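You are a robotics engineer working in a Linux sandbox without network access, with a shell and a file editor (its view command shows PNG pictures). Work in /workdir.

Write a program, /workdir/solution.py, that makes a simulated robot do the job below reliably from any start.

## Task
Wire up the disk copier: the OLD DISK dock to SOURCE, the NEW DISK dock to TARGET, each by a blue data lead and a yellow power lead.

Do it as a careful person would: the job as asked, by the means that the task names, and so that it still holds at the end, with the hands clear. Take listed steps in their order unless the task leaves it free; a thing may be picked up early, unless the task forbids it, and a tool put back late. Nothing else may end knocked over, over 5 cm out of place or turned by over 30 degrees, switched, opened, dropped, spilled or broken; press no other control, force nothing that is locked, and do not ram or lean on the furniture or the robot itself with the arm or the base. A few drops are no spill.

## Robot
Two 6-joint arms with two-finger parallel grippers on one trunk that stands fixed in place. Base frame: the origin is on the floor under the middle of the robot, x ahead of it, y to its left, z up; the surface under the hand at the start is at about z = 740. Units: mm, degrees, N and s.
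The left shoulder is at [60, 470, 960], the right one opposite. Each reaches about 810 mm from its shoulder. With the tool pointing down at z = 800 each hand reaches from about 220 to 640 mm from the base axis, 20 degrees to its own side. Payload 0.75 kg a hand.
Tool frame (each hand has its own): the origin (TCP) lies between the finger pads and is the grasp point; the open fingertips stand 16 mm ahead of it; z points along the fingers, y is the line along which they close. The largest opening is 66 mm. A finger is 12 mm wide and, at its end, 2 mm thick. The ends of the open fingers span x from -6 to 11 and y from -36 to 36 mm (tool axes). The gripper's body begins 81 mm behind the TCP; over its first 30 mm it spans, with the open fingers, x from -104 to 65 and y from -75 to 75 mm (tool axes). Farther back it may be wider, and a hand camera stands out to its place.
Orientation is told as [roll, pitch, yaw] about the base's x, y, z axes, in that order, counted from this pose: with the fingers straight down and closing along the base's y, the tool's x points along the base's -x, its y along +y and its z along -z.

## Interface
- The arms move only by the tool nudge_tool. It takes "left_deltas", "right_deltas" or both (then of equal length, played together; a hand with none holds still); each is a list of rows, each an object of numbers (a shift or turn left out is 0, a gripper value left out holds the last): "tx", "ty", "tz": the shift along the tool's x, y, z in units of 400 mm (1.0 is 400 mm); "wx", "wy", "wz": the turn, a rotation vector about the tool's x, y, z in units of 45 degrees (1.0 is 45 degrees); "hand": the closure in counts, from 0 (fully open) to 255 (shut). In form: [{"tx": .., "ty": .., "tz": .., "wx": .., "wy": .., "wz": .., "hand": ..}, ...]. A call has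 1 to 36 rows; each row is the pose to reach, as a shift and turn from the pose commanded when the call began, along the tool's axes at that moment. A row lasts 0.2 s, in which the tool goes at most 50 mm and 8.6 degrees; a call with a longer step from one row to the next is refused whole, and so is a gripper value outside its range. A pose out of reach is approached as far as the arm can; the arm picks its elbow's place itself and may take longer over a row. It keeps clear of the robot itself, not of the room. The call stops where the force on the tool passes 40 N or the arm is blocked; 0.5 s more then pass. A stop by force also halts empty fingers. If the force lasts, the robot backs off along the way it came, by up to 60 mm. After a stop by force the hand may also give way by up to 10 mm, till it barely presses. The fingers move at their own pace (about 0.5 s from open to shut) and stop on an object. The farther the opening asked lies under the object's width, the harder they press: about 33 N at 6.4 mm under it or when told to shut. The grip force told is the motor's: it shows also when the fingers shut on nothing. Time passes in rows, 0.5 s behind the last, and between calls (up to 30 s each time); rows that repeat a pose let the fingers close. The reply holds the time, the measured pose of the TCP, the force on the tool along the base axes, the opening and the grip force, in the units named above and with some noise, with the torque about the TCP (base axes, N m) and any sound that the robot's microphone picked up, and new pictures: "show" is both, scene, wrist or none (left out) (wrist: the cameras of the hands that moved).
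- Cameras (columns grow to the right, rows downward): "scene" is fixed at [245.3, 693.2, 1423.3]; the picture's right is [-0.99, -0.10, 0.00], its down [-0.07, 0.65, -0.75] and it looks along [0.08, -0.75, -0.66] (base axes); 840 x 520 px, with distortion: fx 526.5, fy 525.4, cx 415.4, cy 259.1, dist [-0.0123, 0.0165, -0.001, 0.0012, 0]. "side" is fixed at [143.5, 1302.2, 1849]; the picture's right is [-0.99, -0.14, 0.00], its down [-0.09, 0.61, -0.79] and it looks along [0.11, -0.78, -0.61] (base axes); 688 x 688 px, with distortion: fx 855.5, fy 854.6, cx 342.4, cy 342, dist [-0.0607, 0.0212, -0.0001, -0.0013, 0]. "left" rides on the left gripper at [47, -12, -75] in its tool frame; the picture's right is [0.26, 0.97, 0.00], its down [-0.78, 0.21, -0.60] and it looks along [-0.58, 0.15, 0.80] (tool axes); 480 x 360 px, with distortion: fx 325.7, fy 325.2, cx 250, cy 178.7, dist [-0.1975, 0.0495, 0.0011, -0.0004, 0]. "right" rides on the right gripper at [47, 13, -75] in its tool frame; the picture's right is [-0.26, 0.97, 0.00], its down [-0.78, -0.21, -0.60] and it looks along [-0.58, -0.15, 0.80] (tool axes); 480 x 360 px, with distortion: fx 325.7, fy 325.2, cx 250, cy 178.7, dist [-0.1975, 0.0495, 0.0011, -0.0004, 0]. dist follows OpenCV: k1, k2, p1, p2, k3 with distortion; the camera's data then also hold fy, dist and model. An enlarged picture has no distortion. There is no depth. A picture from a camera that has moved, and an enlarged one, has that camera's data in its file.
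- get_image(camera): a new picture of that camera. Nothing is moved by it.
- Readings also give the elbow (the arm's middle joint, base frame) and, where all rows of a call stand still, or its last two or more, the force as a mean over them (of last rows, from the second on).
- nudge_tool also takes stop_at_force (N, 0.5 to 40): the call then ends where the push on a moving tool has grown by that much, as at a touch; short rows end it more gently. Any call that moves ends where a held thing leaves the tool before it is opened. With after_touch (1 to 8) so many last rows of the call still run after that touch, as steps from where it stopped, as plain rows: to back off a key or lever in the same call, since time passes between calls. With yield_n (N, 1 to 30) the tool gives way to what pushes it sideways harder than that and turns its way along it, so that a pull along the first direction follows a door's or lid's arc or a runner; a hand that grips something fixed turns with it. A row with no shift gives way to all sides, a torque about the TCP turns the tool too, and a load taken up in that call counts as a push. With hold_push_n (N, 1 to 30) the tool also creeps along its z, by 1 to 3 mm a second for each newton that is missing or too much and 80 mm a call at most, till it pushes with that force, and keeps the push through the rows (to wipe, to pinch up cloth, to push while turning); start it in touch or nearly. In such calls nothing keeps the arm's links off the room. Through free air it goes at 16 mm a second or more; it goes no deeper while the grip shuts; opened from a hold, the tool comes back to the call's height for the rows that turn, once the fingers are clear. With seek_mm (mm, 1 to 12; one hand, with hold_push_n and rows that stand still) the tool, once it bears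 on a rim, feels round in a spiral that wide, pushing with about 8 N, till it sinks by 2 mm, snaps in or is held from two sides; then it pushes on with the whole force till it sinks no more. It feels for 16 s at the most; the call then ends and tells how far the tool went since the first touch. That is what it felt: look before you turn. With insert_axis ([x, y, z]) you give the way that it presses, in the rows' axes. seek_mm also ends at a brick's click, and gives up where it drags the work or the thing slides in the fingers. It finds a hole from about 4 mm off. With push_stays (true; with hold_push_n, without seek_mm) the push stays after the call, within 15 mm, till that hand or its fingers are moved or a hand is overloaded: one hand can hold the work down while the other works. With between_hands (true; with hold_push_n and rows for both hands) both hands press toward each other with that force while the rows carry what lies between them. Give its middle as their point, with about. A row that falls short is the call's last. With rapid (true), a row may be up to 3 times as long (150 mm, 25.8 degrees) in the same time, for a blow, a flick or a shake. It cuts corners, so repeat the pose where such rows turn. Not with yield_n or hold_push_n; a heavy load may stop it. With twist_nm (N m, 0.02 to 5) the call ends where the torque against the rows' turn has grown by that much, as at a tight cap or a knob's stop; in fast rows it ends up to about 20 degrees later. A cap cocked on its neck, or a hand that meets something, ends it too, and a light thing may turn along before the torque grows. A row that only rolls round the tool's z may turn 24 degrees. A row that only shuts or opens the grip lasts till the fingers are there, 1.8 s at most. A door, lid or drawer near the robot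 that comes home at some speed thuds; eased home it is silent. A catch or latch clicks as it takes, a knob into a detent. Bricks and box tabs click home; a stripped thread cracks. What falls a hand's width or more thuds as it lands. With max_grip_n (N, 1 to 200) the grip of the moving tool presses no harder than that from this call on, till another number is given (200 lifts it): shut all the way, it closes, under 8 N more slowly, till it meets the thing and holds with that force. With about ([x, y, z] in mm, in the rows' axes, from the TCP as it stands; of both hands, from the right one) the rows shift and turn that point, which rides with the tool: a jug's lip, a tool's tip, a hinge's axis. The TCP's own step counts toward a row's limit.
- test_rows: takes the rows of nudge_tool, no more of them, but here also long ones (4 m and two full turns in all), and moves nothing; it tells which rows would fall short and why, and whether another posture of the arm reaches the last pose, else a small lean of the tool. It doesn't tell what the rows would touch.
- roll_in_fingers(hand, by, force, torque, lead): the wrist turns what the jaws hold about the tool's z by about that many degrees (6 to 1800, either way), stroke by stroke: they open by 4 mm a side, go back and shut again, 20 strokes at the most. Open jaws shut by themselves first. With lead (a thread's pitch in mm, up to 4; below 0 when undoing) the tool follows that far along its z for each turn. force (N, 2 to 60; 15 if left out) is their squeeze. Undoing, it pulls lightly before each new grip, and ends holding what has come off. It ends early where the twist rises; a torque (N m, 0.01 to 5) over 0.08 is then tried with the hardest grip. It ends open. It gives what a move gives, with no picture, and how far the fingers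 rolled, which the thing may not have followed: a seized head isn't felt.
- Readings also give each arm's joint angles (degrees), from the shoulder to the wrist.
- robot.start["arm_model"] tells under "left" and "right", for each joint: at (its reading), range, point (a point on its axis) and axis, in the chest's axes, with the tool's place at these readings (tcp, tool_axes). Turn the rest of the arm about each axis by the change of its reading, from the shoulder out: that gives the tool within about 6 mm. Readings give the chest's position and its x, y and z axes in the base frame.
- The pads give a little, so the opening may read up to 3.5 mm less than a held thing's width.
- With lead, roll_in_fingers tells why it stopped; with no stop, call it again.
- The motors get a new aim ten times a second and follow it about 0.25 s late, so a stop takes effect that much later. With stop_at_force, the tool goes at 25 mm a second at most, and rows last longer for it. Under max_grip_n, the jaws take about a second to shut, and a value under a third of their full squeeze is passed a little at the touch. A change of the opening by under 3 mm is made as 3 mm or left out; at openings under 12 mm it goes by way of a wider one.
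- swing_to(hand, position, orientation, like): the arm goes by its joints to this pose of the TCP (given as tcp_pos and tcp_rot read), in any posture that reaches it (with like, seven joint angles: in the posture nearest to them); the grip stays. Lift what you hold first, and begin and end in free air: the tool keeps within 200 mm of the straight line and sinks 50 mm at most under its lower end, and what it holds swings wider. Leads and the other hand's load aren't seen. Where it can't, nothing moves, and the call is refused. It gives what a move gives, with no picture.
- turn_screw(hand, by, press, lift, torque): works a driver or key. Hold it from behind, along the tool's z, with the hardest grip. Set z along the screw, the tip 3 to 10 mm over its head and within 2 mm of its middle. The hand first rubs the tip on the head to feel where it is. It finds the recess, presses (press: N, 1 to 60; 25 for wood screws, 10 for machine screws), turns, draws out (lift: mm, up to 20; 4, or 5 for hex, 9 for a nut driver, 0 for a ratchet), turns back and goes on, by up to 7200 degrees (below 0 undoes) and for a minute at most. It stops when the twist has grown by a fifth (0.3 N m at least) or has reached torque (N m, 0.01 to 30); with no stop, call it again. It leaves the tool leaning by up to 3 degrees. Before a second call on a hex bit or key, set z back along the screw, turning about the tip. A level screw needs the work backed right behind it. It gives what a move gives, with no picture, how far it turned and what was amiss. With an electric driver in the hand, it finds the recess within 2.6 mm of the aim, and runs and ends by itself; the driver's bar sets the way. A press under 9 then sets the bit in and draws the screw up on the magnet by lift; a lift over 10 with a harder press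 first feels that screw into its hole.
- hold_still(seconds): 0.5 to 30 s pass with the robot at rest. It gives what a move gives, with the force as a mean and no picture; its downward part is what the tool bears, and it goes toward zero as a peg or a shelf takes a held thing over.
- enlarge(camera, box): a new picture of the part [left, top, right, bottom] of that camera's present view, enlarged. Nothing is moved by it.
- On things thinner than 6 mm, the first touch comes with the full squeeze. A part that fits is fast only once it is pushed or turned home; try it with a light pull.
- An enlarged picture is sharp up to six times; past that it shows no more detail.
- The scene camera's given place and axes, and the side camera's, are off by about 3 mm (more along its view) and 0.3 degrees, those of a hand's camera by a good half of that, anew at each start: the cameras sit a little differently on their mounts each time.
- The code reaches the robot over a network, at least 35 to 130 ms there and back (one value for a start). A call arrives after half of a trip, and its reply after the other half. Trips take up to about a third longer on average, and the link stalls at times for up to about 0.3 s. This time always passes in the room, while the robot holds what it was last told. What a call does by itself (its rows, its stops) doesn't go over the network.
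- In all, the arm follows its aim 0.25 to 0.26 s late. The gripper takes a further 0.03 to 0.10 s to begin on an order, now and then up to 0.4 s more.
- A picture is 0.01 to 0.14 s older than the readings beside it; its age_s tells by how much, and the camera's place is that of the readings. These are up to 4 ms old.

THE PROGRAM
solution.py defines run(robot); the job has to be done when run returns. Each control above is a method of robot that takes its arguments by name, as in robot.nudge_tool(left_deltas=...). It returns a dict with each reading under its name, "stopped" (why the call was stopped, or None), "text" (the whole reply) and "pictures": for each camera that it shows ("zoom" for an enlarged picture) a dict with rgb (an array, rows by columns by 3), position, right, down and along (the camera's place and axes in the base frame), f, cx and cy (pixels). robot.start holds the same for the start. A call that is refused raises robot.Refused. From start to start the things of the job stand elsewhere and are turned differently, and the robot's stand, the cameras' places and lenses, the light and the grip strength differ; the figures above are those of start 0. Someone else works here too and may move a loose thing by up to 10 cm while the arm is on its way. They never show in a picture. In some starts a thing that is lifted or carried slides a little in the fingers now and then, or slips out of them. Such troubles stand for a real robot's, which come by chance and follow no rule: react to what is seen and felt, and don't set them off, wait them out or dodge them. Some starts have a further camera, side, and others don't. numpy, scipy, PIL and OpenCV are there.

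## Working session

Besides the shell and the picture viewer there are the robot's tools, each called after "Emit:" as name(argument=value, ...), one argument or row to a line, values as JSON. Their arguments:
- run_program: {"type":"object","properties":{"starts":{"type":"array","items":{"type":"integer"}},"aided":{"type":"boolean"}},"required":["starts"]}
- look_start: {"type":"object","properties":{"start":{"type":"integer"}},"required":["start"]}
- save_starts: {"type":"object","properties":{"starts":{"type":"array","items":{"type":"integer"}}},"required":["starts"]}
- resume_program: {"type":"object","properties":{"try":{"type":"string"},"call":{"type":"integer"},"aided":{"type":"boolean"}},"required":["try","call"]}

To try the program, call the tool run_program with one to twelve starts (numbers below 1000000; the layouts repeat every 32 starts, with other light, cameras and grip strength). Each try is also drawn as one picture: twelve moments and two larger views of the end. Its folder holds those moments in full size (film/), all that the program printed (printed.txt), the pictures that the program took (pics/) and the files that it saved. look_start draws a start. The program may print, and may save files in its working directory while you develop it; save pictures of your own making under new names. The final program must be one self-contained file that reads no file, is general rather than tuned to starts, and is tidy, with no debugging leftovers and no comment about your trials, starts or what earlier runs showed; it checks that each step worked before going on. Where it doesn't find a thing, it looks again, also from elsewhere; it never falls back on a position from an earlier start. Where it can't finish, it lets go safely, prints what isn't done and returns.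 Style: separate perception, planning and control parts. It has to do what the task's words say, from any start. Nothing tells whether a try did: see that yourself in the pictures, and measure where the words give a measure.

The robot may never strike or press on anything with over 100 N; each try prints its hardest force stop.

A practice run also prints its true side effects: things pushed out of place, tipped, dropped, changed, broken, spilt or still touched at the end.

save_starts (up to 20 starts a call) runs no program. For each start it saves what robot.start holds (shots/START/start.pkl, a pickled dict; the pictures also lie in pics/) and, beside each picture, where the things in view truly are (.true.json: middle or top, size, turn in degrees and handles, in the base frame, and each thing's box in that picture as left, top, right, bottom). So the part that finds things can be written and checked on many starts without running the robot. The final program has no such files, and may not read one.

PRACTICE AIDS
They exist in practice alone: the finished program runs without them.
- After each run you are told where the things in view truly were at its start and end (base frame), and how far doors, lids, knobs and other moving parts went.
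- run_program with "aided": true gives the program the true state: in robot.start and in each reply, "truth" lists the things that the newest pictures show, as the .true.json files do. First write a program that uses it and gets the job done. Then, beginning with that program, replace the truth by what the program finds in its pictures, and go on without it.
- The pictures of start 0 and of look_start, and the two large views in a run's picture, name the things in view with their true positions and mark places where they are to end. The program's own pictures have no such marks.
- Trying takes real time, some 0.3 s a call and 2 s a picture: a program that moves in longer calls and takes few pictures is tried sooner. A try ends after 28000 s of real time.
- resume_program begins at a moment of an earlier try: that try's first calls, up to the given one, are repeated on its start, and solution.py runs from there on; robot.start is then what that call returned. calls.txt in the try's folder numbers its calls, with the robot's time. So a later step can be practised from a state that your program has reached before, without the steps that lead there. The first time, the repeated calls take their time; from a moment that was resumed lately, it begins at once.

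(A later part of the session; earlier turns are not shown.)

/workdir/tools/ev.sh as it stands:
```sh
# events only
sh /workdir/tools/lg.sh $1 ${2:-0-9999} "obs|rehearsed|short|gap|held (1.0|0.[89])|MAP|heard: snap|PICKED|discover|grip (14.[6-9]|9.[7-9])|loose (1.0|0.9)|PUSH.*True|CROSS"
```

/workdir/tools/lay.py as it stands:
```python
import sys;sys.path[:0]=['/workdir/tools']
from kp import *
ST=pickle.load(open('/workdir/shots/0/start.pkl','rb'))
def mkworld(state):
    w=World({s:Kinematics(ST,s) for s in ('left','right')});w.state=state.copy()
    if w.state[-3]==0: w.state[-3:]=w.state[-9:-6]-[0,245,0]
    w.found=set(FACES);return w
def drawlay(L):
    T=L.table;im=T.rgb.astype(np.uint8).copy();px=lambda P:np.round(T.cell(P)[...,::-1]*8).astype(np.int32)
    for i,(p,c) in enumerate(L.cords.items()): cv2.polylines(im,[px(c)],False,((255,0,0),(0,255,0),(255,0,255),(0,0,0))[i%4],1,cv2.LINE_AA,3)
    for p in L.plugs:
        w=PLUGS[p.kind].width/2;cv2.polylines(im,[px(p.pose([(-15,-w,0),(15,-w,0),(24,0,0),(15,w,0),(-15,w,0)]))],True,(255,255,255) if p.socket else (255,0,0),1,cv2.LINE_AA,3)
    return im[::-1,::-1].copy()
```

Emit:
run_program(
  starts=[30003,80024,110015,60022,90011,120004],
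)

```text
start 30003: the program ran to its end; ended at 780 s after 542 calls; force stops 0; side effects: none; picture: runs/030_start30003/film.png
truly, at the start (base frame, mm): blue data lead middle [302.0, 107.0, 743.0]; blue data plug middle [422.0, 115.0, 745.0], turned -118.0 degrees; blue data plug middle [371.0, 7.0, 745.0], turned -116.0 degrees; blue data lead middle [339.0, -158.0, 744.0]; blue data plug middle [391.0, -49.0, 745.0], turned -55.0 degrees; blue data plug middle [460.0, -147.0, 745.0], turned -55.0 degrees; yellow power lead middle [325.0, 79.0, 745.0]; yellow power plug middle [401.0, 173.0, 746.0], turned -71.0 degrees; yellow power plug middle [445.0, 58.0, 745.0], turned -68.0 degrees; yellow power lead middle [308.0, -201.0, 743.0]; yellow power plug middle [382.0, -105.0, 745.0], turned -64.0 degrees; yellow power plug middle [428.0, -215.0, 745.0], turned -67.0 degrees
truly, at the end (base frame, mm): blue data lead middle [411.0, 136.0, 776.0]; blue data plug middle [494.0, 259.0, 792.0], turned -88.0 degrees; blue data plug middle [494.0, 18.0, 793.0], turned -90.0 degrees; blue data lead middle [410.0, -159.0, 769.0]; blue data plug middle [494.0, -38.0, 792.0], turned -89.0 degrees; blue data plug middle [494.0, -280.0, 792.0], turned -91.0 degrees; yellow power lead middle [396.0, 145.0, 764.0]; yellow power plug middle [495.0, 210.0, 792.0], turned -90.0 degrees; yellow power plug middle [495.0, 70.0, 792.0], turned -91.0 degrees; yellow power lead middle [396.0, -160.0, 766.0]; yellow power plug middle [495.0, -90.0, 793.0], turned -90.0 degrees; yellow power plug middle [495.0, -230.0, 792.0], turned -90.0 degrees; electric cross screwdriver middle [429.0, 750.0, 899.0], turned -90.0 degrees
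All four leads are plugged in.
pO pS dO ddrag dm dS x pm pN dN dm dT pT real 1260 s

start 80024: the program ran to its end; ended at 902 s after 599 calls; force stops 0; side effects: none; picture: runs/030_start80024/film.png
truly, at the start (base frame, mm): blue data lead middle [245.0, 169.0, 743.0]; blue data plug middle [365.0, 183.0, 745.0], turned -113.0 degrees; blue data plug middle [318.0, 72.0, 745.0], turned -113.0 degrees; blue data lead middle [245.0, -75.0, 743.0]; blue data plug middle [323.0, 17.0, 745.0], turned -70.0 degrees; blue data plug middle [364.0, -96.0, 745.0], turned -70.0 degrees; yellow power lead middle [317.0, 367.0, 743.0]; yellow power plug middle [436.0, 388.0, 745.0], turned -110.0 degrees; yellow power plug middle [395.0, 275.0, 745.0], turned -110.0 degrees; yellow power lead middle [267.0, -274.0, 743.0]; yellow power plug middle [327.0, -168.0, 745.0], turned -59.0 degrees; yellow power plug middle [388.0, -272.0, 745.0], turned -59.0 degrees
truly, at the end (base frame, mm): blue data lead middle [358.0, 190.0, 775.0]; blue data plug middle [444.0, 310.0, 793.0], turned -90.0 degrees; blue data plug middle [444.0, 69.0, 792.0], turned -92.0 degrees; blue data lead middle [357.0, -110.0, 773.0]; blue data plug middle [444.0, 11.0, 792.0], turned -88.0 degrees; blue data plug middle [444.0, -230.0, 792.0], turned -91.0 degrees; yellow power lead middle [345.0, 190.0, 768.0]; yellow power plug middle [444.0, 260.0, 792.0], turned -90.0 degrees; yellow power plug middle [445.0, 120.0, 792.0], turned -90.0 degrees; yellow power lead middle [344.0, -110.0, 771.0]; yellow power plug middle [445.0, -40.0, 792.0], turned -90.0 degrees; yellow power plug middle [444.0, -180.0, 793.0], turned -90.0 degrees; vented base cover middle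 [160.0, 575.0, 747.0], turned -90.0 degrees; electric cross screwdriver middle [379.0, 800.0, 899.0], turned -90.0 degrees; way bar (green end pushed in: it drives in; red: o middle [374.0, 800.0, 848.0], slid to 5.0 (shut -5.0, open 5.0)
truly, parts that move: electric cross screwdriver shaft turns from 0 (shut) to 360 (open) degrees: 0 at the start, 0 to 0 on the way, 0 at the end; way bar (green end pushed in: it drives in; red: o slides from -5 (shut) to 5 (open) mm: 5 at the start, 5 to 5 on the way, 5 at the end
Trying again: something is in the fingers' way
Trying again: something is in the fingers' way
Trying again: something is in the fingers' way
Trying again: something is in the fingers' way
All four leads are plugged in.
dT dN pT pdrag pN pm pO pS dS x dO real 1326 s

start 110015: the program ran to its end; ended at 753 s after 533 calls; force stops 3, the hardest at 54 N; side effects: none; picture: runs/030_start110015/film.png
truly, at the start (base frame, mm): blue data lead middle [321.0, 64.0, 743.0]; blue data plug middle [414.0, 142.0, 745.0], turned -80.0 degrees; blue data plug middle [435.0, 23.0, 745.0], turned -80.0 degrees; blue data lead middle [411.0, -130.0, 746.0]; blue data plug middle [396.0, -39.0, 745.0], turned -68.0 degrees; blue data plug middle [441.0, -150.0, 745.0], turned -68.0 degrees; yellow power lead middle [378.0, 278.0, 743.0]; yellow power plug middle [483.0, 339.0, 745.0], turned -89.0 degrees; yellow power plug middle [484.0, 219.0, 745.0], turned -89.0 degrees; yellow power lead middle [250.0, -98.0, 742.0]; yellow power plug middle [371.0, -86.0, 745.0], turned -114.0 degrees; yellow power plug middle [321.0, -196.0, 745.0], turned -114.0 degrees
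truly, at the end (base frame, mm): blue data lead middle [408.0, 140.0, 775.0]; blue data plug middle [494.0, 260.0, 793.0], turned -90.0 degrees; blue data plug middle [494.0, 19.0, 792.0], turned -92.0 degrees; blue data lead middle [464.0, -170.0, 783.0]; blue data plug middle [494.0, -39.0, 792.0], turned -89.0 degrees; blue data plug middle [494.0, -280.0, 792.0], turned -91.0 degrees; yellow power lead middle [395.0, 141.0, 767.0]; yellow power plug middle [495.0, 210.0, 792.0], turned -90.0 degrees; yellow power plug middle [495.0, 70.0, 792.0], turned -90.0 degrees; yellow power lead middle [395.0, -160.0, 768.0]; yellow power plug middle [495.0, -90.0, 792.0], turned -90.0 degrees; yellow power plug middle [495.0, -230.0, 792.0], turned -90.0 degrees; vented base cover middle [210.0, 525.0, 747.0], turned -90.0 degrees; blue screw stand middle [370.0, 560.0, 745.0], turned -90.0 degrees; electric cross screwdriver middle [429.0, 750.0, 899.0], turned -90.0 degrees; way bar (green end pushed in: it drives in; red: o middle [424.0, 750.0, 848.0], slid to 5.0 (shut -5.0, open 5.0)
truly, parts that move: way bar (green end pushed in: it drives in; red: o slides from -5 (shut) to 5 (open) mm: 5 at the start, 5 to 5 on the way, 5 at the end; electric cross screwdriver shaft turns from 0 (shut) to 360 (open) degrees: 0 at the start, 0 to 0 on the way, 0 at the end
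Trying again: stopped in row 12 (left hand): the force on the tool passed its limit at 48 N (the readings are from after the stop); the commanded pose is now the measured one
Trying again: stopped in row 12 (left hand): the force on the tool passed its limit at 51 N (the readings are from after the stop); the commanded pose is now the measured one
Trying again: stopped in row 11 (left hand): the force on the tool passed its limit at 54 N (the readings are from after the stop); the commanded pose is now the measured one
All four leads are plugged in.
dT dN pN pT pS pdrag pO dS dO real 1090 s

start 60022: the program ran to its end; ended at 888 s after 578 calls; force stops 0; side effects: none; picture: runs/030_start60022/film.png
truly, at the start (base frame, mm): blue data lead middle [292.0, 92.0, 743.0]; blue data plug middle [397.0, 153.0, 745.0], turned -89.0 degrees; blue data plug middle [398.0, 33.0, 745.0], turned -89.0 degrees; blue data lead middle [326.0, -105.0, 743.0]; blue data plug middle [422.0, -31.0, 745.0], turned -82.0 degrees; blue data plug middle [438.0, -150.0, 745.0], turned -82.0 degrees; yellow power lead middle [302.0, 287.0, 743.0]; yellow power plug middle [422.0, 303.0, 745.0], turned -112.0 degrees; yellow power plug middle [377.0, 191.0, 745.0], turned -112.0 degrees; yellow power lead middle [304.0, -289.0, 743.0]; yellow power plug middle [387.0, -200.0, 745.0], turned -73.0 degrees; yellow power plug middle [422.0, -315.0, 745.0], turned -73.0 degrees
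truly, at the end (base frame, mm): blue data lead middle [410.0, 139.0, 770.0]; blue data plug middle [494.0, 260.0, 792.0], turned -90.0 degrees; blue data plug middle [494.0, 18.0, 792.0], turned -90.0 degrees; blue data lead middle [408.0, -160.0, 774.0]; blue data plug middle [494.0, -39.0, 792.0], turned -87.0 degrees; blue data plug middle [494.0, -280.0, 793.0], turned -90.0 degrees; yellow power lead middle [396.0, 133.0, 766.0]; yellow power plug middle [495.0, 210.0, 792.0], turned -90.0 degrees; yellow power plug middle [495.0, 70.0, 792.0], turned -90.0 degrees; yellow power lead middle [395.0, -161.0, 767.0]; yellow power plug middle [495.0, -90.0, 792.0], turned -90.0 degrees; yellow power plug middle [495.0, -230.0, 792.0], turned -90.0 degrees; vented base cover middle [210.0, 525.0, 747.0], turned -90.0 degrees; blue screw stand middle [370.0, 560.0, 745.0], turned -90.0 degrees; electric cross screwdriver middle [429.0, 750.0, 899.0], turned -90.0 degrees; way bar (green end pushed in: it drives in; red: o middle [424.0, 750.0, 848.0], slid to 5.0 (shut -5.0, open 5.0)
truly, parts that move: way bar (green end pushed in: it drives in; red: o slides from -5 (shut) to 5 (open) mm: 5 at the start, 5 to 5 on the way, 5 at the end
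Trying again: the hand is held back
All four leads are plugged in.
dO dS pS pm pO pO pT pN dT dN real 1308 s

start 90011: the program ran to its end; ended at 2598 s after 1536 calls; force stops 1, the hardest at 43 N; side effects: none; picture: runs/030_start90011/film.png
truly, at the start (base frame, mm): blue data lead middle [280.0, 41.0, 744.0]; blue data plug middle [406.0, 45.0, 745.0], turned -116.0 degrees; blue data plug middle [339.0, -63.0, 745.0], turned -118.0 degrees; blue data lead middle [318.0, -67.0, 743.0]; blue data plug middle [432.0, -30.0, 745.0], turned -103.0 degrees; blue data plug middle [408.0, -147.0, 745.0], turned -101.0 degrees; yellow power lead middle [312.0, 253.0, 743.0]; yellow power plug middle [398.0, 338.0, 745.0], turned -75.0 degrees; yellow power plug middle [429.0, 222.0, 745.0], turned -75.0 degrees; yellow power lead middle [309.0, -314.0, 743.0]; yellow power plug middle [399.0, -233.0, 745.0], turned -78.0 degrees; yellow power plug middle [424.0, -351.0, 745.0], turned -78.0 degrees
truly, at the end (base frame, mm): blue data lead middle [395.0, 117.0, 764.0]; blue data plug middle [494.0, 259.0, 792.0], turned -87.0 degrees; blue data plug middle [417.0, -54.0, 766.0], turned 34.0 degrees; blue data lead middle [430.0, -155.0, 776.0]; blue data plug middle [439.0, -95.0, 748.0], turned -116.0 degrees; blue data plug middle [492.0, -280.0, 791.0], turned -90.0 degrees; yellow power lead middle [395.0, 146.0, 764.0]; yellow power plug middle [495.0, 210.0, 791.0], turned -90.0 degrees; yellow power plug middle [494.0, 70.0, 791.0], turned -90.0 degrees; yellow power lead middle [420.0, -111.0, 770.0]; yellow power plug middle [493.0, -89.0, 791.0], turned -92.0 degrees; yellow power plug middle [494.0, -229.0, 792.0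], turned -93.0 degrees; cover screw middle [370.0, 515.0, 752.0], turned -90.0 degrees; cover screw middle [370.0, 545.0, 752.0], turned -90.0 degrees; vented base cover middle [210.0, 525.0, 747.0], turned -90.0 degrees; blue screw stand middle [370.0, 560.0, 745.0], turned -90.0 degrees
Trying again: the fingers didn't shut on the cord
Trying again: the fingers didn't shut on the cord
Trying again: the plug sits askew in the fingers
Trying again: the plug isn't where it was
Trying again: the plug isn't where it was
Trying again: stopped in row 7 (right hand): the arm was blocked; the commanded pose is now the measured one
Trying again: the fingers didn't shut on the cord
Trying again: the plug isn't where it was
Trying again: the plug isn't where it was
Trying again: the plug isn't where it was
Trying again: the hand is held back
Trying again: stopped in row 5 (right hand): the force on the tool passed its limit at 43 N (the readings are from after the stop); the commanded pose is now the measured one
Trying again: stopped in row 4 (left hand): the held thing left the tool; the commanded pose is now the measured one
Trying again: stopped in row 6 (left hand): the force on the tool changed by as much as was asked; the commanded pose now lies on the row's line, as far along as the tool got
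Trying again: the hand is held back
Trying again: the hand is held back
Trying again: the hand is held back
Trying again: stopped in row 5 (left hand): the force on the tool changed by as much as was asked; the commanded pose now lies on the row's line, as far along as the tool got
Trying again: the hand is held back
Not done: data lead between OLD DISK and SOURCE; data lead between TARGET and NEW DISK; power lead between TARGET and NEW DISK
pT pN dT dN dm pS pO dm dm ddrag dm dm dm dT dm dm dO ddrag dS ddrag dS real 3936 s

start 120004: the program ran to its end; ended at 1997 s after 1398 calls; force stops 2, the hardest at 46 N; side effects: none; picture: runs/030_start120004/film.png
truly, at the start (base frame, mm): blue data lead middle [342.0, -59.0, 743.0]; blue data plug middle [421.0, 33.0, 745.0], turned -70.0 degrees; blue data plug middle [461.0, -79.0, 745.0], turned -70.0 degrees; blue data lead middle [317.0, 91.0, 745.0]; blue data plug middle [433.0, 90.0, 745.0], turned -124.0 degrees; blue data plug middle [379.0, -18.0, 745.0], turned -120.0 degrees; yellow power lead middle [336.0, 160.0, 743.0]; yellow power plug middle [399.0, 263.0, 745.0], turned -61.0 degrees; yellow power plug middle [458.0, 158.0, 745.0], turned -61.0 degrees; yellow power lead middle [283.0, -175.0, 743.0]; yellow power plug middle [375.0, -96.0, 746.0], turned -79.0 degrees; yellow power plug middle [397.0, -214.0, 745.0], turned -79.0 degrees
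truly, at the end (base frame, mm): blue data lead middle [414.0, -151.0, 767.0]; blue data plug middle [488.0, -37.0, 783.0], turned -92.0 degrees; blue data plug middle [494.0, -280.0, 792.0], turned -91.0 degrees; blue data lead middle [412.0, 130.0, 765.0]; blue data plug middle [494.0, 259.0, 792.0], turned -88.0 degrees; blue data plug middle [494.0, 18.0, 792.0], turned -90.0 degrees; yellow power lead middle [403.0, 135.0, 764.0]; yellow power plug middle [495.0, 210.0, 792.0], turned -90.0 degrees; yellow power plug middle [494.0, 69.0, 792.0], turned -88.0 degrees; yellow power lead middle [416.0, -111.0, 773.0]; yellow power plug middle [494.0, -91.0, 792.0], turned -88.0 degrees; yellow power plug middle [494.0, -229.0, 792.0], turned -94.0 degrees; vented base cover middle [210.0, 525.0, 747.0], turned -90.0 degrees; electric cross screwdriver middle [429.0, 750.0, 899.0], turned -90.0 degrees; way bar (green end pushed in: it drives in; red: o middle [424.0, 750.0, 848.0], slid to 5.0 (shut -5.0, open 5.0); electric cross screwdriver shaft middle [430.0, 750.0, 795.0], turned to 0.0 degrees (shut 0.0, open 360.0)
truly, parts that move: way bar (green end pushed in: it drives in; red: o slides from -5 (shut) to 5 (open) mm: 5 at the start, 5 to 5 on the way, 5 at the end; electric cross screwdriver shaft turns from 0 (shut) to 360 (open) degrees: 0 at the start, 0 to 0 on the way, 0 at the end
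Trying again: held like this, the plug can't go in
Trying again: held like this, the plug can't go in
Trying again: the fingers didn't shut on the cord
Trying again: the fingers didn't shut on the cord
Trying again: the fingers didn't shut on the cord
Trying again: the fingers didn't shut on the cord
Trying again: the plug isn't where it was
Trying again: the fingers didn't shut on the cord
Trying again: the plug isn't where it was
Trying again: the fingers didn't shut on the cord
Trying again: the hand is held back
Trying again: the fingers didn't shut on the cord
Trying again: the fingers didn't shut on the cord
Trying again: the hand is held back
Trying again: stopped in row 4 (left hand): the force on the tool changed by as much as was asked; the commanded pose now lies on the row's line, as far along as the tool got
Trying again: stopped in row 5 (right hand): the force on the tool passed its limit at 45 N (the readings are from after the stop); the commanded pose is now the measured one
Trying again: the hand is held back
Not done: data lead between TARGET and NEW DISK
dm pT pN dT dN dm dS dO dO pS pO dm dS dS real 3123 s
```

```bash
cd /workdir; for s in 110015 60022 80024; do echo == $s; sh tools/ev.sh 030_start$s | grep -v " UP" | cut -c1-170 | grep -B2 -A0 "SAY Try" ; done; cat tools/lg.sh tools/seq.py
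```

```text
== 110015
294 loose 0.87 [ -4.41 -10.81 -1.94] [-1.43 -1.31 -1.28]
295 ! ['stopped in row 12 (left hand): the force on the tool passed its limit at 48 N (the readings are from after the stop)']
295 SAY Trying again: stopped in row 12 (left hand): the force on the tool passed its limit at 48 N (the readings are from after the stop)
--
312 loose 0.89 [-4.56 -9.84 -2.22] [-0.82 -1.17 -1.49]
313 ! ['stopped in row 12 (left hand): the force on the tool passed its limit at 51 N (the readings are from after the stop)']
313 SAY Trying again: stopped in row 12 (left hand): the force on the tool passed its limit at 51 N (the readings are from after the stop)
--
330 loose 0.84 [ -5.09 -10.92 -2. ] [-1.32 -1.45 -1.24]
331 ! ['stopped in row 11 (left hand): the force on the tool passed its limit at 54 N (the readings are from after the stop)']
331 SAY Trying again: stopped in row 11 (left hand): the force on the tool passed its limit at 54 N (the readings are from after the stop)
== 60022
253 STEP None
263 STEP (0.0, 'power', ([375., 252., 746.]), 0, 'left', 'OLD DISK', None, '', ([ 2.7, 0. , 13.8]),26.0,29.0, 0.0)
283 SAY Trying again: the hand is held back
== 80024
201 DRAGGED (2.01, 'power', ([ 391., -262., 746.]), 0, 'right', 'NEW DISK', (([ 318., -206., 746.]), -40), 'CORD', ([-113.8, 2. , 41.6]),15.0,24.0, 0.61)
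211 STEP (0.75, 'power', ([ 321., -202., 746.]), 0, 'right', 'NEW DISK', None, '', ([ 0.6, 0. , 15.4]),31.0,18.0, 0.75)
219 SAY Trying again: something is in the fingers' way
232 STEP (0.96, 'power', ([ 319., -204., 746.]), 0, 'right', 'NEW DISK', None, '', ([-4.5, 0. , 18.5]),31.0,18.0, 0.96)
239 SAY Trying again: something is in the fingers' way
252 STEP (0.69, 'power', ([ 319., -206., 746.]), 0, 'right', 'NEW DISK', None, '', ([ 2.7, 0. , 13.8]),26.0,18.0, 0.69)
261 SAY Trying again: something is in the fingers' way
274 STEP (1.29, 'power', ([ 319., -208., 746.]), 0, 'right', 'NEW DISK', None, '', ([ 2.7, 0. , 13.8]),26.0,18.0, 1.29)
283 SAY Trying again: something is in the fingers' way
grep -v -E "${3:-obs|rehearsed|gap 1.0|held (1.0|0.[89])|MAP|heard: snap}" /workdir/runs/$1/log.txt | sed -e 's/np.float64//g; s/array//g; s/, (\([-0-9.]*\)), /,\1,/g; s/  */ /g; s/; the commanded pose is now the measured one//' | awk -v r="${2:-0-9999}" 'BEGIN{split(r,a,"-")} $1>=a[1] && $1<=a[2]' | cut -c1-200
import sys;sys.path[:0]=['/workdir/tools']
from lay import *
from PIL import Image
ims=[]
for a in sys.argv[1:]:
    run,_,sel=a.partition(':');M=[k for k in kload(run) if k['tag']=='map']
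    for i in ([int(x) for x in sel.split(',')] if sel else range(len(M))):
        m=M[i];T=TableMap(list(zip(m['views'],m['cams'])));im=T.rgb.astype(np.uint8)[::-1,::-1][10:370,70:950]
        im=cv2.resize(im,None,fx=.55,fy=.55,interpolation=cv2.INTER_AREA);cv2.putText(im,f'{run[-7:]} {i} n{m["n"]}',(2,192),0,.4,(255,0,0));ims.append(im)
while len(ims)%3: ims.append(ims[0]*0)
Image.fromarray(np.vstack([np.hstack(ims[i:i+3]) for i in range(0,len(ims),3)])).save('/workdir/v.png')
```

```bash
cd /workdir; sh tools/lg.sh 030_start110015 195-352 "gap|held|heard|rehearsed|short|PUSH" | cut -c1-190; cat tools/near.py
```

```text
196 grip 10.0 32.6 [-2. -3.7 3.7]
197 PICKED (0.0, 'power', ([374., -82., 745.]), -2, 'right', 'TARGET', None, '', ([ 2.7, 0. , 13.8]),26.0,29.0, 0.0)
203 obs {'copier': 26, 'new dock': 16} [-6.77 9.81 -0.1 0.14 -0.1 2.89]
208 obs {'copier': 24, 'new dock': 18} [-6.53 10.11 0.02 0.11 -0.15 2.9 ]
222 obs {'copier': 109, 'new dock': 45} [-6.52 10.16 0.17 0.15 -0.12 2.92]
232 MAP right {'data': np.False_, 'power': np.False_} 171 [('d', 430, 32, 15, 1.3), ('d', 406, 151, 15, 1.3), ('p', 475, 230, 5, 1.23), ('p', 470, 351, 5, 1.1)]
232 STEP (3.15, 'power', ([475., 231., 746.]), 0, 'left', 'SOURCE', None, '', ([ 2.7, 0. , 13.8]),26.0,29.0, 0.0)
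241 MAP left {'data': np.False_, 'power': np.False_} 289 [('d', 408, 153, 10, 1.3), ('d', 429, 36, 10, 1.29), ('p', 481, 234, 5, 1.3), ('p', 475, 355, 5, 1.29)]
241 STEP (2.49, 'power', ([481., 234., 746.]), 0, 'left', 'SOURCE', None, '', ([ 2.7, 0. , 13.8]),26.0,29.0, 0.0)
245 loose 1.0 [-7.55 -6.45 -0.09] [ 0.84 -1.67 -3.42]
249 loose 1.0 [ 0.5 -0.03 -0.12] [-0.08 -0.07 -0.09]
253 grip 9.8 33.2 [-3.7 2.5 5. ]
254 PICKED (0.52, 'power', ([474., 228., 745.]), 1, 'left', 'SOURCE', None, '', ([ 2.7, 0. , 13.8]),26.0,29.0, 0.0)
260 obs {'copier': 49, 'old dock': 14} [ 1.04 20.26 -2.3 4.47 1.04 0.63]
266 obs {'copier': 58} [ 1.2 19.77 -2.69 4.41 1.27 0.57]
280 obs {'copier': 130, 'old dock': 21} [ 1.15 19.84 -2.79 4.42 1.3 0.65]
290 MAP left {'data': np.False_, 'power': np.False_} 248 [('d', 409, 153, 10, 1.3), ('d', 431, 36, 10, 1.29), ('p', 478, 347, 45, 1.3)]
290 STEP (1.06, 'power', ([478., 348., 746.]), 0, 'left', 'OLD DISK', (([370., 218., 746.]), 0), '', ([ 0.8, 0. , 15.8]),0.0,29.0, 0.32)
294 loose 0.87 [ -4.41 -10.81 -1.94] [-1.43 -1.31 -1.28]
295 ! ['stopped in row 12 (left hand): the force on the tool passed its limit at 48 N (the readings are from after the stop)']
295 SAY Trying again: stopped in row 12 (left hand): the force on the tool passed its limit at 48 N (the readings are from after the stop)
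308 MAP left {'data': np.False_, 'power': np.False_} 240 [('d', 409, 153, 10, 1.29), ('d', 430, 36, 10, 1.29), ('p', 478, 346, 45, 1.3)]
308 STEP (1.06, 'power', ([478., 347., 746.]), 0, 'left', 'OLD DISK', (([370., 218., 746.]), 0), '', ([ 0.8, 0. , 15.8]),0.0,29.0, 0.32)
312 loose 0.89 [-4.56 -9.84 -2.22] [-0.82 -1.17 -1.49]
313 ! ['stopped in row 12 (left hand): the force on the tool passed its limit at 51 N (the readings are from after the stop)']
313 SAY Trying again: stopped in row 12 (left hand): the force on the tool passed its limit at 51 N (the readings are from after the stop)
326 MAP left {'data': np.False_, 'power': np.False_} 245 [('d', 409, 152, 10, 1.3), ('d', 430, 36, 10, 1.29), ('p', 479, 347, 45, 1.3)]
326 STEP (1.06, 'power', ([479., 348., 746.]), 0, 'left', 'OLD DISK', (([370., 218., 746.]), 0), '', ([ 0.8, 0. , 15.8]),0.0,29.0, 0.32)
330 loose 0.84 [ -5.09 -10.92 -2. ] [-1.32 -1.45 -1.24]
331 ! ['stopped in row 11 (left hand): the force on the tool passed its limit at 54 N (the readings are from after the stop)']
331 SAY Trying again: stopped in row 11 (left hand): the force on the tool passed its limit at 54 N (the readings are from after the stop)
344 MAP left {'data': np.False_, 'power': np.False_} 226 [('d', 409, 152, 10, 1.3), ('d', 430, 36, 10, 1.29), ('p', 478, 346, 45, 1.3)]
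344 STEP (1.06, 'power', ([478., 347., 746.]), 0, 'left', 'OLD DISK', (([370., 218., 746.]), 0), '', ([ 0.8, 0. , 15.8]),0.0,29.0, 0.32)
348 loose 0.85 [ -4.36 -10.05 -2.13] [-1.14 -1.35 -1.31]
352 grip 2.2 32.9 [-1.7 2.4 6.5]
import sys;sys.path[:0]=['/workdir/tools']
from lay import *
from PIL import Image
def outline(v,kind,pc,im,col=(255,0,0)):
    sh=PLUGS[kind]
    for part in (sh.body(),sh.boot()):
        h=cv2.convexHull(v.pixels(pc(part)).astype(np.float32));cv2.polylines(im,[np.int32(h*8)],True,col,1,cv2.LINE_AA,3)
def sheet(ims,cols=4,w=340):
    ims=[cv2.resize(i,(w,w*3//4),interpolation=cv2.INTER_AREA) for i in ims]
    while len(ims)%cols: ims.append(ims[0]*0)
    Image.fromarray(np.vstack([np.hstack(ims[i:i+cols]) for i in range(0,len(ims),cols)])).save('/workdir/v.png')
if __name__=='__main__':
  ims=[]
  for a in sys.argv[1:]:
    run,_,sel=a.partition(':');K={k['n']:k for k in kload(run) if k['tag']!='map' and 'view' in k}
    for n in map(int,sel.split(',')):
        k=K[n];v=k['view'];im=v.rgb.copy()
        if k['tag']=='loose' and k['pose']: outline(v,k['kind'],k['cam'].inverse()@k['pose'],im)
        if k['tag']=='held': outline(v,k['kind'],v.mount.inverse()@(k['pose'] or k['prior']),im,(255,0,0) if k['pose'] else (0,255,0))
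        if k['tag']=='gap': outline(v,k['kind'],k['cam'].inverse()@k['seat'],im)
        cv2.putText(im,str(n),(4,40),0,1.2,(255,0,0),2);ims.append(im)
  sheet(ims)
```

```bash
cd /workdir && sh tools/lg.sh 030_start60022 253-290 "gap|heard|PUSH" | cut -c1-170; echo; sh tools/lg.sh 030_start80024 211-305 "gap|heard|PUSH|obs|held|MAP" | cut -c1-170
```

```text
253 MAP left {'data': False, 'power': False} 0 []
253 STEP None
263 MAP right {'data': np.False_, 'power': np.False_} 186 [('d', 440, -149, 5, 1.3), ('d', 424, -29, 10, 1.3), ('p', 386, -199, 15, 1.3), ('p', 374, 251, 45, 1.29), ('p',
263 STEP (0.0, 'power', ([375., 252., 746.]), 0, 'left', 'OLD DISK', None, '', ([ 2.7, 0. , 13.8]),26.0,29.0, 0.0)
266 ! ['left hand out of reach, approached as far as the arm can: row 8 (row 8: joint 6 at its end (1 is at the shoulder); short by 2.0 mm and 3.0 degrees)']
269 loose 1.0 [-3.26 -1.98 0.02] [-0.03 -1.14 -3.29]
271 rehearsed [-1.3 0.65 -1.11] trim [ 0.47 -1.38 -3.87 -1.54 -3.14 9.12] q [ 50. 29. 116. -38. 44. 123.]
273 short [-1.87 2.17 4.87]
274 grip 9.9 33.2 [ 1.7 -2.7 0.5]
275 PICKED (0.0, 'power', ([371., 250., 746.]), 0, 'left', 'OLD DISK', None, '', ([ 2.7, 0. , 13.8]),26.0,29.0, 0.0)
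276 held 1.0 [ 0.78 0.27 17.98] [ 0.1 25.9 0.6]
278 held 1.0 [ 0.91 0.29 17.9 ] [ 0.1 25.5 0.4]
281 obs {'old dock': 28} [-1.49 -2.35 1.04 1.16 -1.2 -0.69]
282 held 1.0 [ 0.75 0.36 18.03] [ 0. 25. 0.3]
283 SAY Trying again: the hand is held back

211 STEP (0.75, 'power', ([ 321., -202., 746.]), 0, 'right', 'NEW DISK', None, '', ([ 0.6, 0. , 15.4]),31.0,18.0, 0.75)
215 loose 1.0 [ 1.24 -0.97 -0.17] [-0.87 -0.96 2.02]
218 rehearsed [-0.07 -1.08 -0.85] trim [ 3.32 5.11 6.85 0.85 -0.6 -0.24] q [ 64. 31. 113. -43. 51. 134.]
219 SAY Trying again: something is in the fingers' way
232 STEP (0.96, 'power', ([ 319., -204., 746.]), 0, 'right', 'NEW DISK', None, '', ([-4.5, 0. , 18.5]),31.0,18.0, 0.96)
236 loose 1.0 [ 2.29 -2.29 -0.44] [-0.74 -1.08 2.53]
238 rehearsed [ 1.48 -1.53 -3.55] trim [ 3.26 5. 7.13 0.82 -0.59 -0.31] q [ 64. 33. 111. -40. 54. 136.]
239 SAY Trying again: something is in the fingers' way
252 STEP (0.69, 'power', ([ 319., -206., 746.]), 0, 'right', 'NEW DISK', None, '', ([ 2.7, 0. , 13.8]),26.0,18.0, 0.69)
256 loose 1.0 [ 1.07 -2.26 -0.23] [-1.08 -1.28 0.79]
260 rehearsed [-0.07 -1.98 -1.97] trim [ 3.68 6.1 7.42 0.78 -0.62 -0.03] q [ 61. 30. 113. -37. 51. 132.]
261 SAY Trying again: something is in the fingers' way
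274 STEP (1.29, 'power', ([ 319., -208., 746.]), 0, 'right', 'NEW DISK', None, '', ([ 2.7, 0. , 13.8]),26.0,18.0, 1.29)
278 loose 0.99 [ 0.89 -1. -0.35] [-0.7 -0.96 -0.39]
282 rehearsed [ 0.5 -0.54 0.19] trim [ 3.61 5.4 8.45 1.04 -0.86 -0.15] q [ 61. 30. 112. -36. 51. 132.]
283 SAY Trying again: something is in the fingers' way
296 STEP (1.17, 'power', ([ 318., -210., 746.]), 0, 'right', 'NEW DISK', None, '', ([-4.5, 0. , 18.5]),31.0,29.0, 1.17)
300 loose 1.0 [ 0.67 -0.93 -0.5 ] [-0.64 -1.01 0.6 ]
302 rehearsed [0.38 0.6 0.77] trim [ 3.93 6.56 7.56 0.79 -0.69 -0.12] q [ 64. 33. 109. -37. 58. 138.]
303 short [0.65 0.49 0.85]
304 grip 9.9 33.7 [-1.7 -0.3 6.6]
305 PICKED (1.17, 'power', ([ 319., -211., 745.]), -1, 'right', 'NEW DISK', None, '', ([-4.5, 0. , 18.5]),31.0,29.0, 1.17)
```

```bash
cd /workdir && python3 tools/seq.py 030_start90011:0,1,2,3,4,5,6,7,8,9,10,11,12,13,14 && sh tools/ev.sh 030_start90011 0-520 | grep -v " UP" | cut -c1-150
```

```text
50 STEP (3.09, 'power', ([ 403., -236., 746.]), 0, 'right', 'TARGET', None, '', ([ 2.7, 0. , 13.8]),26.0,29.0, 0.0)
61 STEP (2.38, 'power', ([ 405., -234., 746.]), 0, 'right', 'TARGET', None, '', ([ 2.7, 0. , 13.8]),26.0,29.0, 0.0)
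110 STEP (0.0, 'power', ([ 437., -344., 746.]), 0, 'right', 'NEW DISK', None, '', ([ 2.7, 0. , 13.8]),26.0,29.0, 0.0)
154 STEP (4.0, 'data', ([442., -29., 745.]), 0, 'right', 'TARGET', None, '', ([ 2.9, 0. , 14.2]),26.0,34.0, 0.0)
199 STEP (0.0, 'data', ([ 418., -149., 745.]), 0, 'right', 'NEW DISK', None, '', ([ 2.9, 0. , 14.2]),26.0,34.0, 0.0)
244 STEP (0.8, 'data', ([415., 45., 745.]), 0, 'left', 'OLD DISK', (([435., 119., 745.]), 0), '', ([ 0.5, 0. , 14.7]),20.0,34.0, 0.0)
253 STEP (0.89, 'data', ([414., 43., 745.]), 0, 'left', 'OLD DISK', (([435., 139., 745.]), 35), '', ([ 0.5, 0. , 14.7]),20.0,34.0, 0.0)
277 STEP (2.39, 'power', ([436., 223., 746.]), 0, 'left', 'SOURCE', None, '', ([ 2.7, 0. , 13.8]),26.0,29.0, 0.0)
324 STEP (0.0, 'power', ([409., 332., 746.]), 0, 'left', 'OLD DISK', None, '', ([ 2.7, 0. , 13.8]),26.0,29.0, 0.0)
368 STEP (2.86, 'data', ([ 404., -144., 745.]), 0, 'right', 'SOURCE', (([387., -3., 745.]), -70), '', ([-4.2, 0. , 16.4]),0.0,34.0, 0.4)
373 loose 0.72 None None
377 SEARCH 0.69 [-0.21 9.19 -1.55] [-17.03 2.93 -1.02]
382 loose 0.58 None None
386 SEARCH 0.69 [-0. -0.53 -1.04] [-18.63 2.19 1.72]
391 grip 15.2 33.0 [ 0.2 0.6 -0.3]
407 STEP (1.69, 'data', ([403., -17., 745.]), 0, 'left', 'SOURCE', None, '', ([ 2.9, 0. , 14.2]),26.0,34.0, 0.0)
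411 loose 0.32 None None
415 SEARCH 0.96 [-2.94 4.83 6.58] [-64.62 5.13 1.41]
426 grip 8.7 32.5 [-1.4 -3.1 1.7]
442 STEP (1.89, 'data', ([404., -3., 745.]), 0, 'left', 'SOURCE', None, '', ([ 2.9, 0. , 14.2]),26.0,34.0, 0.0)
446 loose 0.16 None None
450 SEARCH 0.88 [-2.53 4.45 5.56] [-72.98 3.99 -0.06]
456 grip 1.5 32.9 [-1.9 2.4 -1.3]
459 DRAGGED (2.44, 'data', ([401., 2., 751.]), -73, 'left', 'SOURCE', (([359., 20., 745.]), -20), 'CORD', ([-32. , -23.7, 9.7]),-0.0,24.4, 0.08)
468 STEP None
477 STEP (3.0, 'data', ([359., 9., 745.]), 0, 'left', 'SOURCE', None, '', ([-4.7, 0. , 18. ]),26.0,34.0, 0.35)
486 STEP None
494 STEP (2.38, 'data', ([363., 2., 745.]), 0, 'left', 'SOURCE', None, '', ([-4.2, 0. , 18.9]),31.0,34.0, 0.4)
498 loose 0.23 None None
502 SEARCH 0.81 [-6.09 3.98 8.42] [-65.57 12.11 0.4 ]
513 grip 8.7 33.1 [-3. -3.9 1.1]
```

View /workdir/v.png

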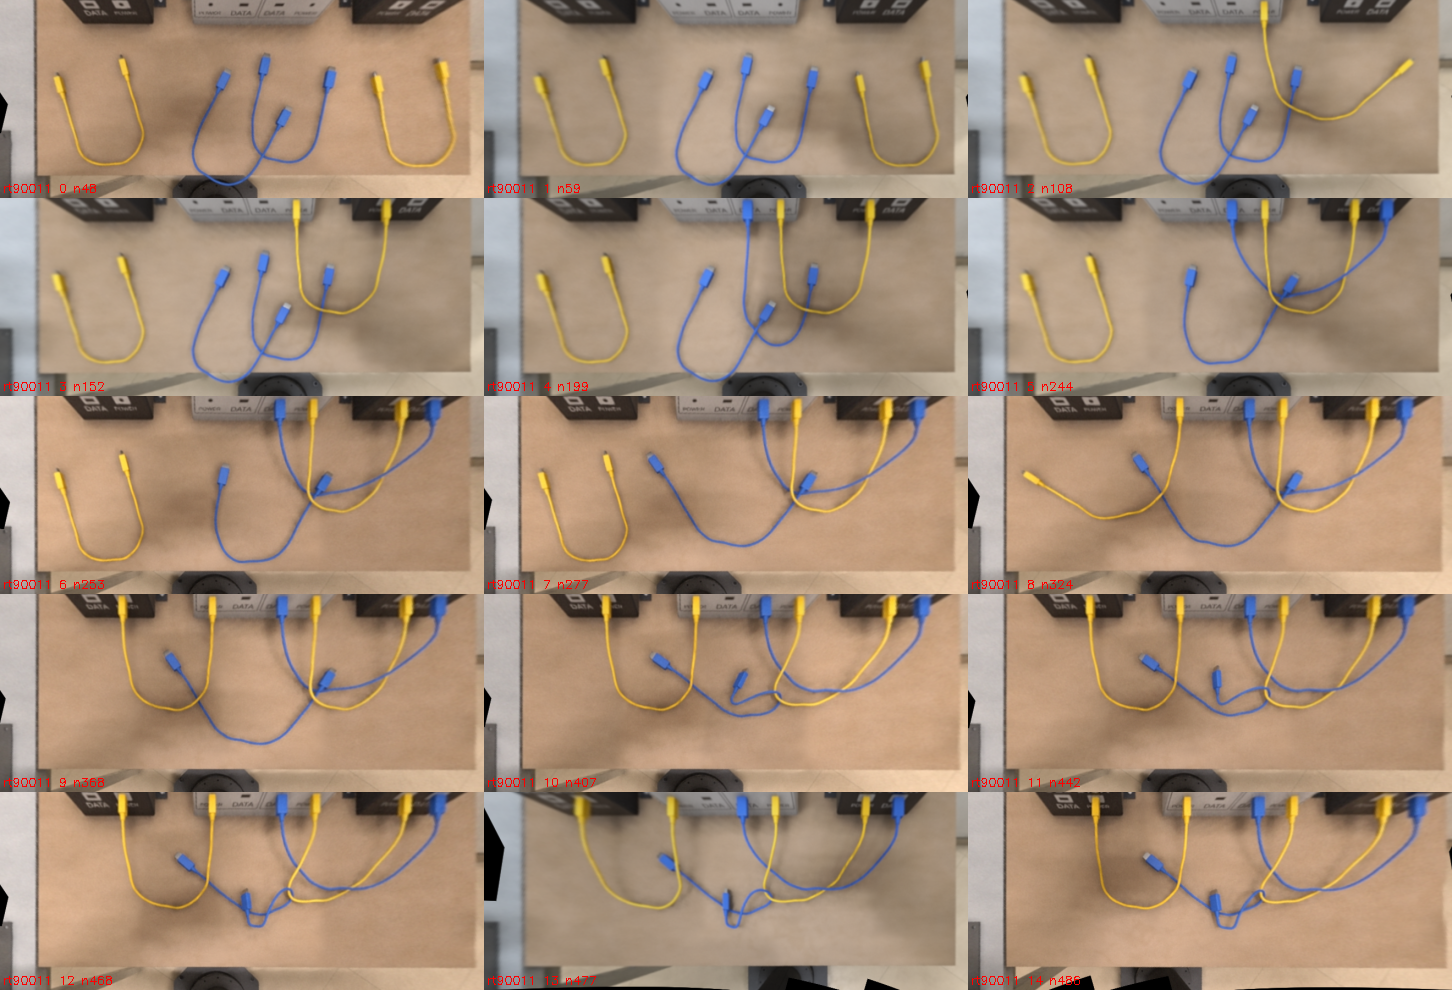

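```bash
cd /workdir
python3 tools/seq.py 030_start120004:0,1,2,3,4,5,6,7,8,9,10,11,12,13,14 && sh tools/ev.sh 030_start120004 0-620 | grep -E "STEP|SAY" | cut -c1-125
```

```text
50 STEP (2.33, 'data', ([421., 37., 745.]), 0, 'left', 'TARGET', (([377., -55., 745.]), 0), '', ([ 0.5, 0. , 14.7]),20.0,34.0
61 STEP (0.8, 'data', ([465., -75., 745.]), 0, 'right', 'NEW DISK', (([ 427., -157., 745.]), 0), '', ([ 0.5, 0. , 14.7]),20.0
85 STEP (1.5, 'power', ([377., -93., 746.]), 0, 'right', 'TARGET', None, '', ([ 2.7, 0. , 13.8]),26.0,29.0, 0.0)
131 STEP (0.0, 'power', ([ 403., -211., 746.]), 0, 'right', 'NEW DISK', None, '', ([ 2.7, 0. , 13.8]),26.0,29.0, 0.0)
180 STEP (4.0, 'data', ([424., 37., 745.]), 0, 'right', 'TARGET', None, '', ([ 2.9, 0. , 14.2]),26.0,34.0, 0.0)
223 STEP (0.0, 'data', ([ 429., -152., 745.]), 0, 'right', 'NEW DISK', None, '', ([ 2.9, 0. , 14.2]),26.0,34.0, 0.0)
268 STEP (1.23, 'data', ([433., 87., 745.]), 0, 'left', 'OLD DISK', (([402., 163., 745.]), 35), '', ([ 0.5, 0. , 14.7]),20.0,
277 STEP (3.46, 'data', ([432., 87., 745.]), 0, 'left', 'OLD DISK', (([352., 143., 745.]), 35), '', ([ 0.5, 0. , 14.7]),20.0,
301 STEP (3.63, 'data', ([ 405., -124., 745.]), 0, 'right', 'SOURCE', None, '', ([ 3. , 0. , 14.5]),31.0,28.0, 1.3)
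319 SAY Trying again: held like this, the plug can't go in
339 STEP (2.6, 'data', ([357., 131., 745.]), 0, 'left', 'OLD DISK', None, '', ([ 2.9, 0. , 14.2]),26.0,28.0, 0.29)
354 SAY Trying again: held like this, the plug can't go in
372 STEP (3.6, 'data', ([431., 222., 745.]), 0, 'left', 'OLD DISK', None, '', ([ 2.9, 0. , 14.2]),26.0,34.0, 0.0)
418 STEP (1.5, 'power', ([457., 161., 746.]), 0, 'left', 'SOURCE', None, '', ([ 2.7, 0. , 13.8]),26.0,29.0, 0.0)
464 STEP (0.0, 'power', ([399., 264., 746.]), 0, 'left', 'OLD DISK', None, '', ([ 2.7, 0. , 13.8]),26.0,29.0, 0.0)
508 STEP (1.95, 'data', ([450., -33., 745.]), 0, 'left', 'SOURCE', (([404., 20., 745.]), -47), 'CORD', ([-78.3, 58.9, 9.7]),-
513 SAY Trying again: the fingers didn't shut on the cord
526 STEP (3.08, 'data', ([453., -42., 745.]), 0, 'left', 'SOURCE', (([408., 12., 745.]), -50), 'CORD', ([ 89.7, -54.7, 9.7]),
530 SAY Trying again: the fingers didn't shut on the cord
543 STEP (3.27, 'data', ([456., -47., 745.]), 0, 'left', 'SOURCE', (([401., 17., 745.]), -55), 'CORD', ([-77.9, 37.6, 9.7]),-
548 SAY Trying again: the fingers didn't shut on the cord
561 STEP (4.21, 'data', ([455., -51., 745.]), 0, 'left', 'SOURCE', (([405., 25., 745.]), -34), 'CORD', ([-38.7, 66.4, 22. ]),
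566 SAY Trying again: the fingers didn't shut on the cord
579 STEP (5.64, 'data', ([440., -52., 745.]), 0, 'right', 'SOURCE', (([402., 21., 745.]), -70), '', ([ 0.5, 0. , 14.7]),0.0,3
589 SAY Trying again: the plug isn't where it was
603 STEP (6.06, 'data', ([441., -52., 745.]), 0, 'right', 'SOURCE', (([377., 21., 745.]), 0), '', ([ 1. , 0. , 15.8]),-0.0,34
```

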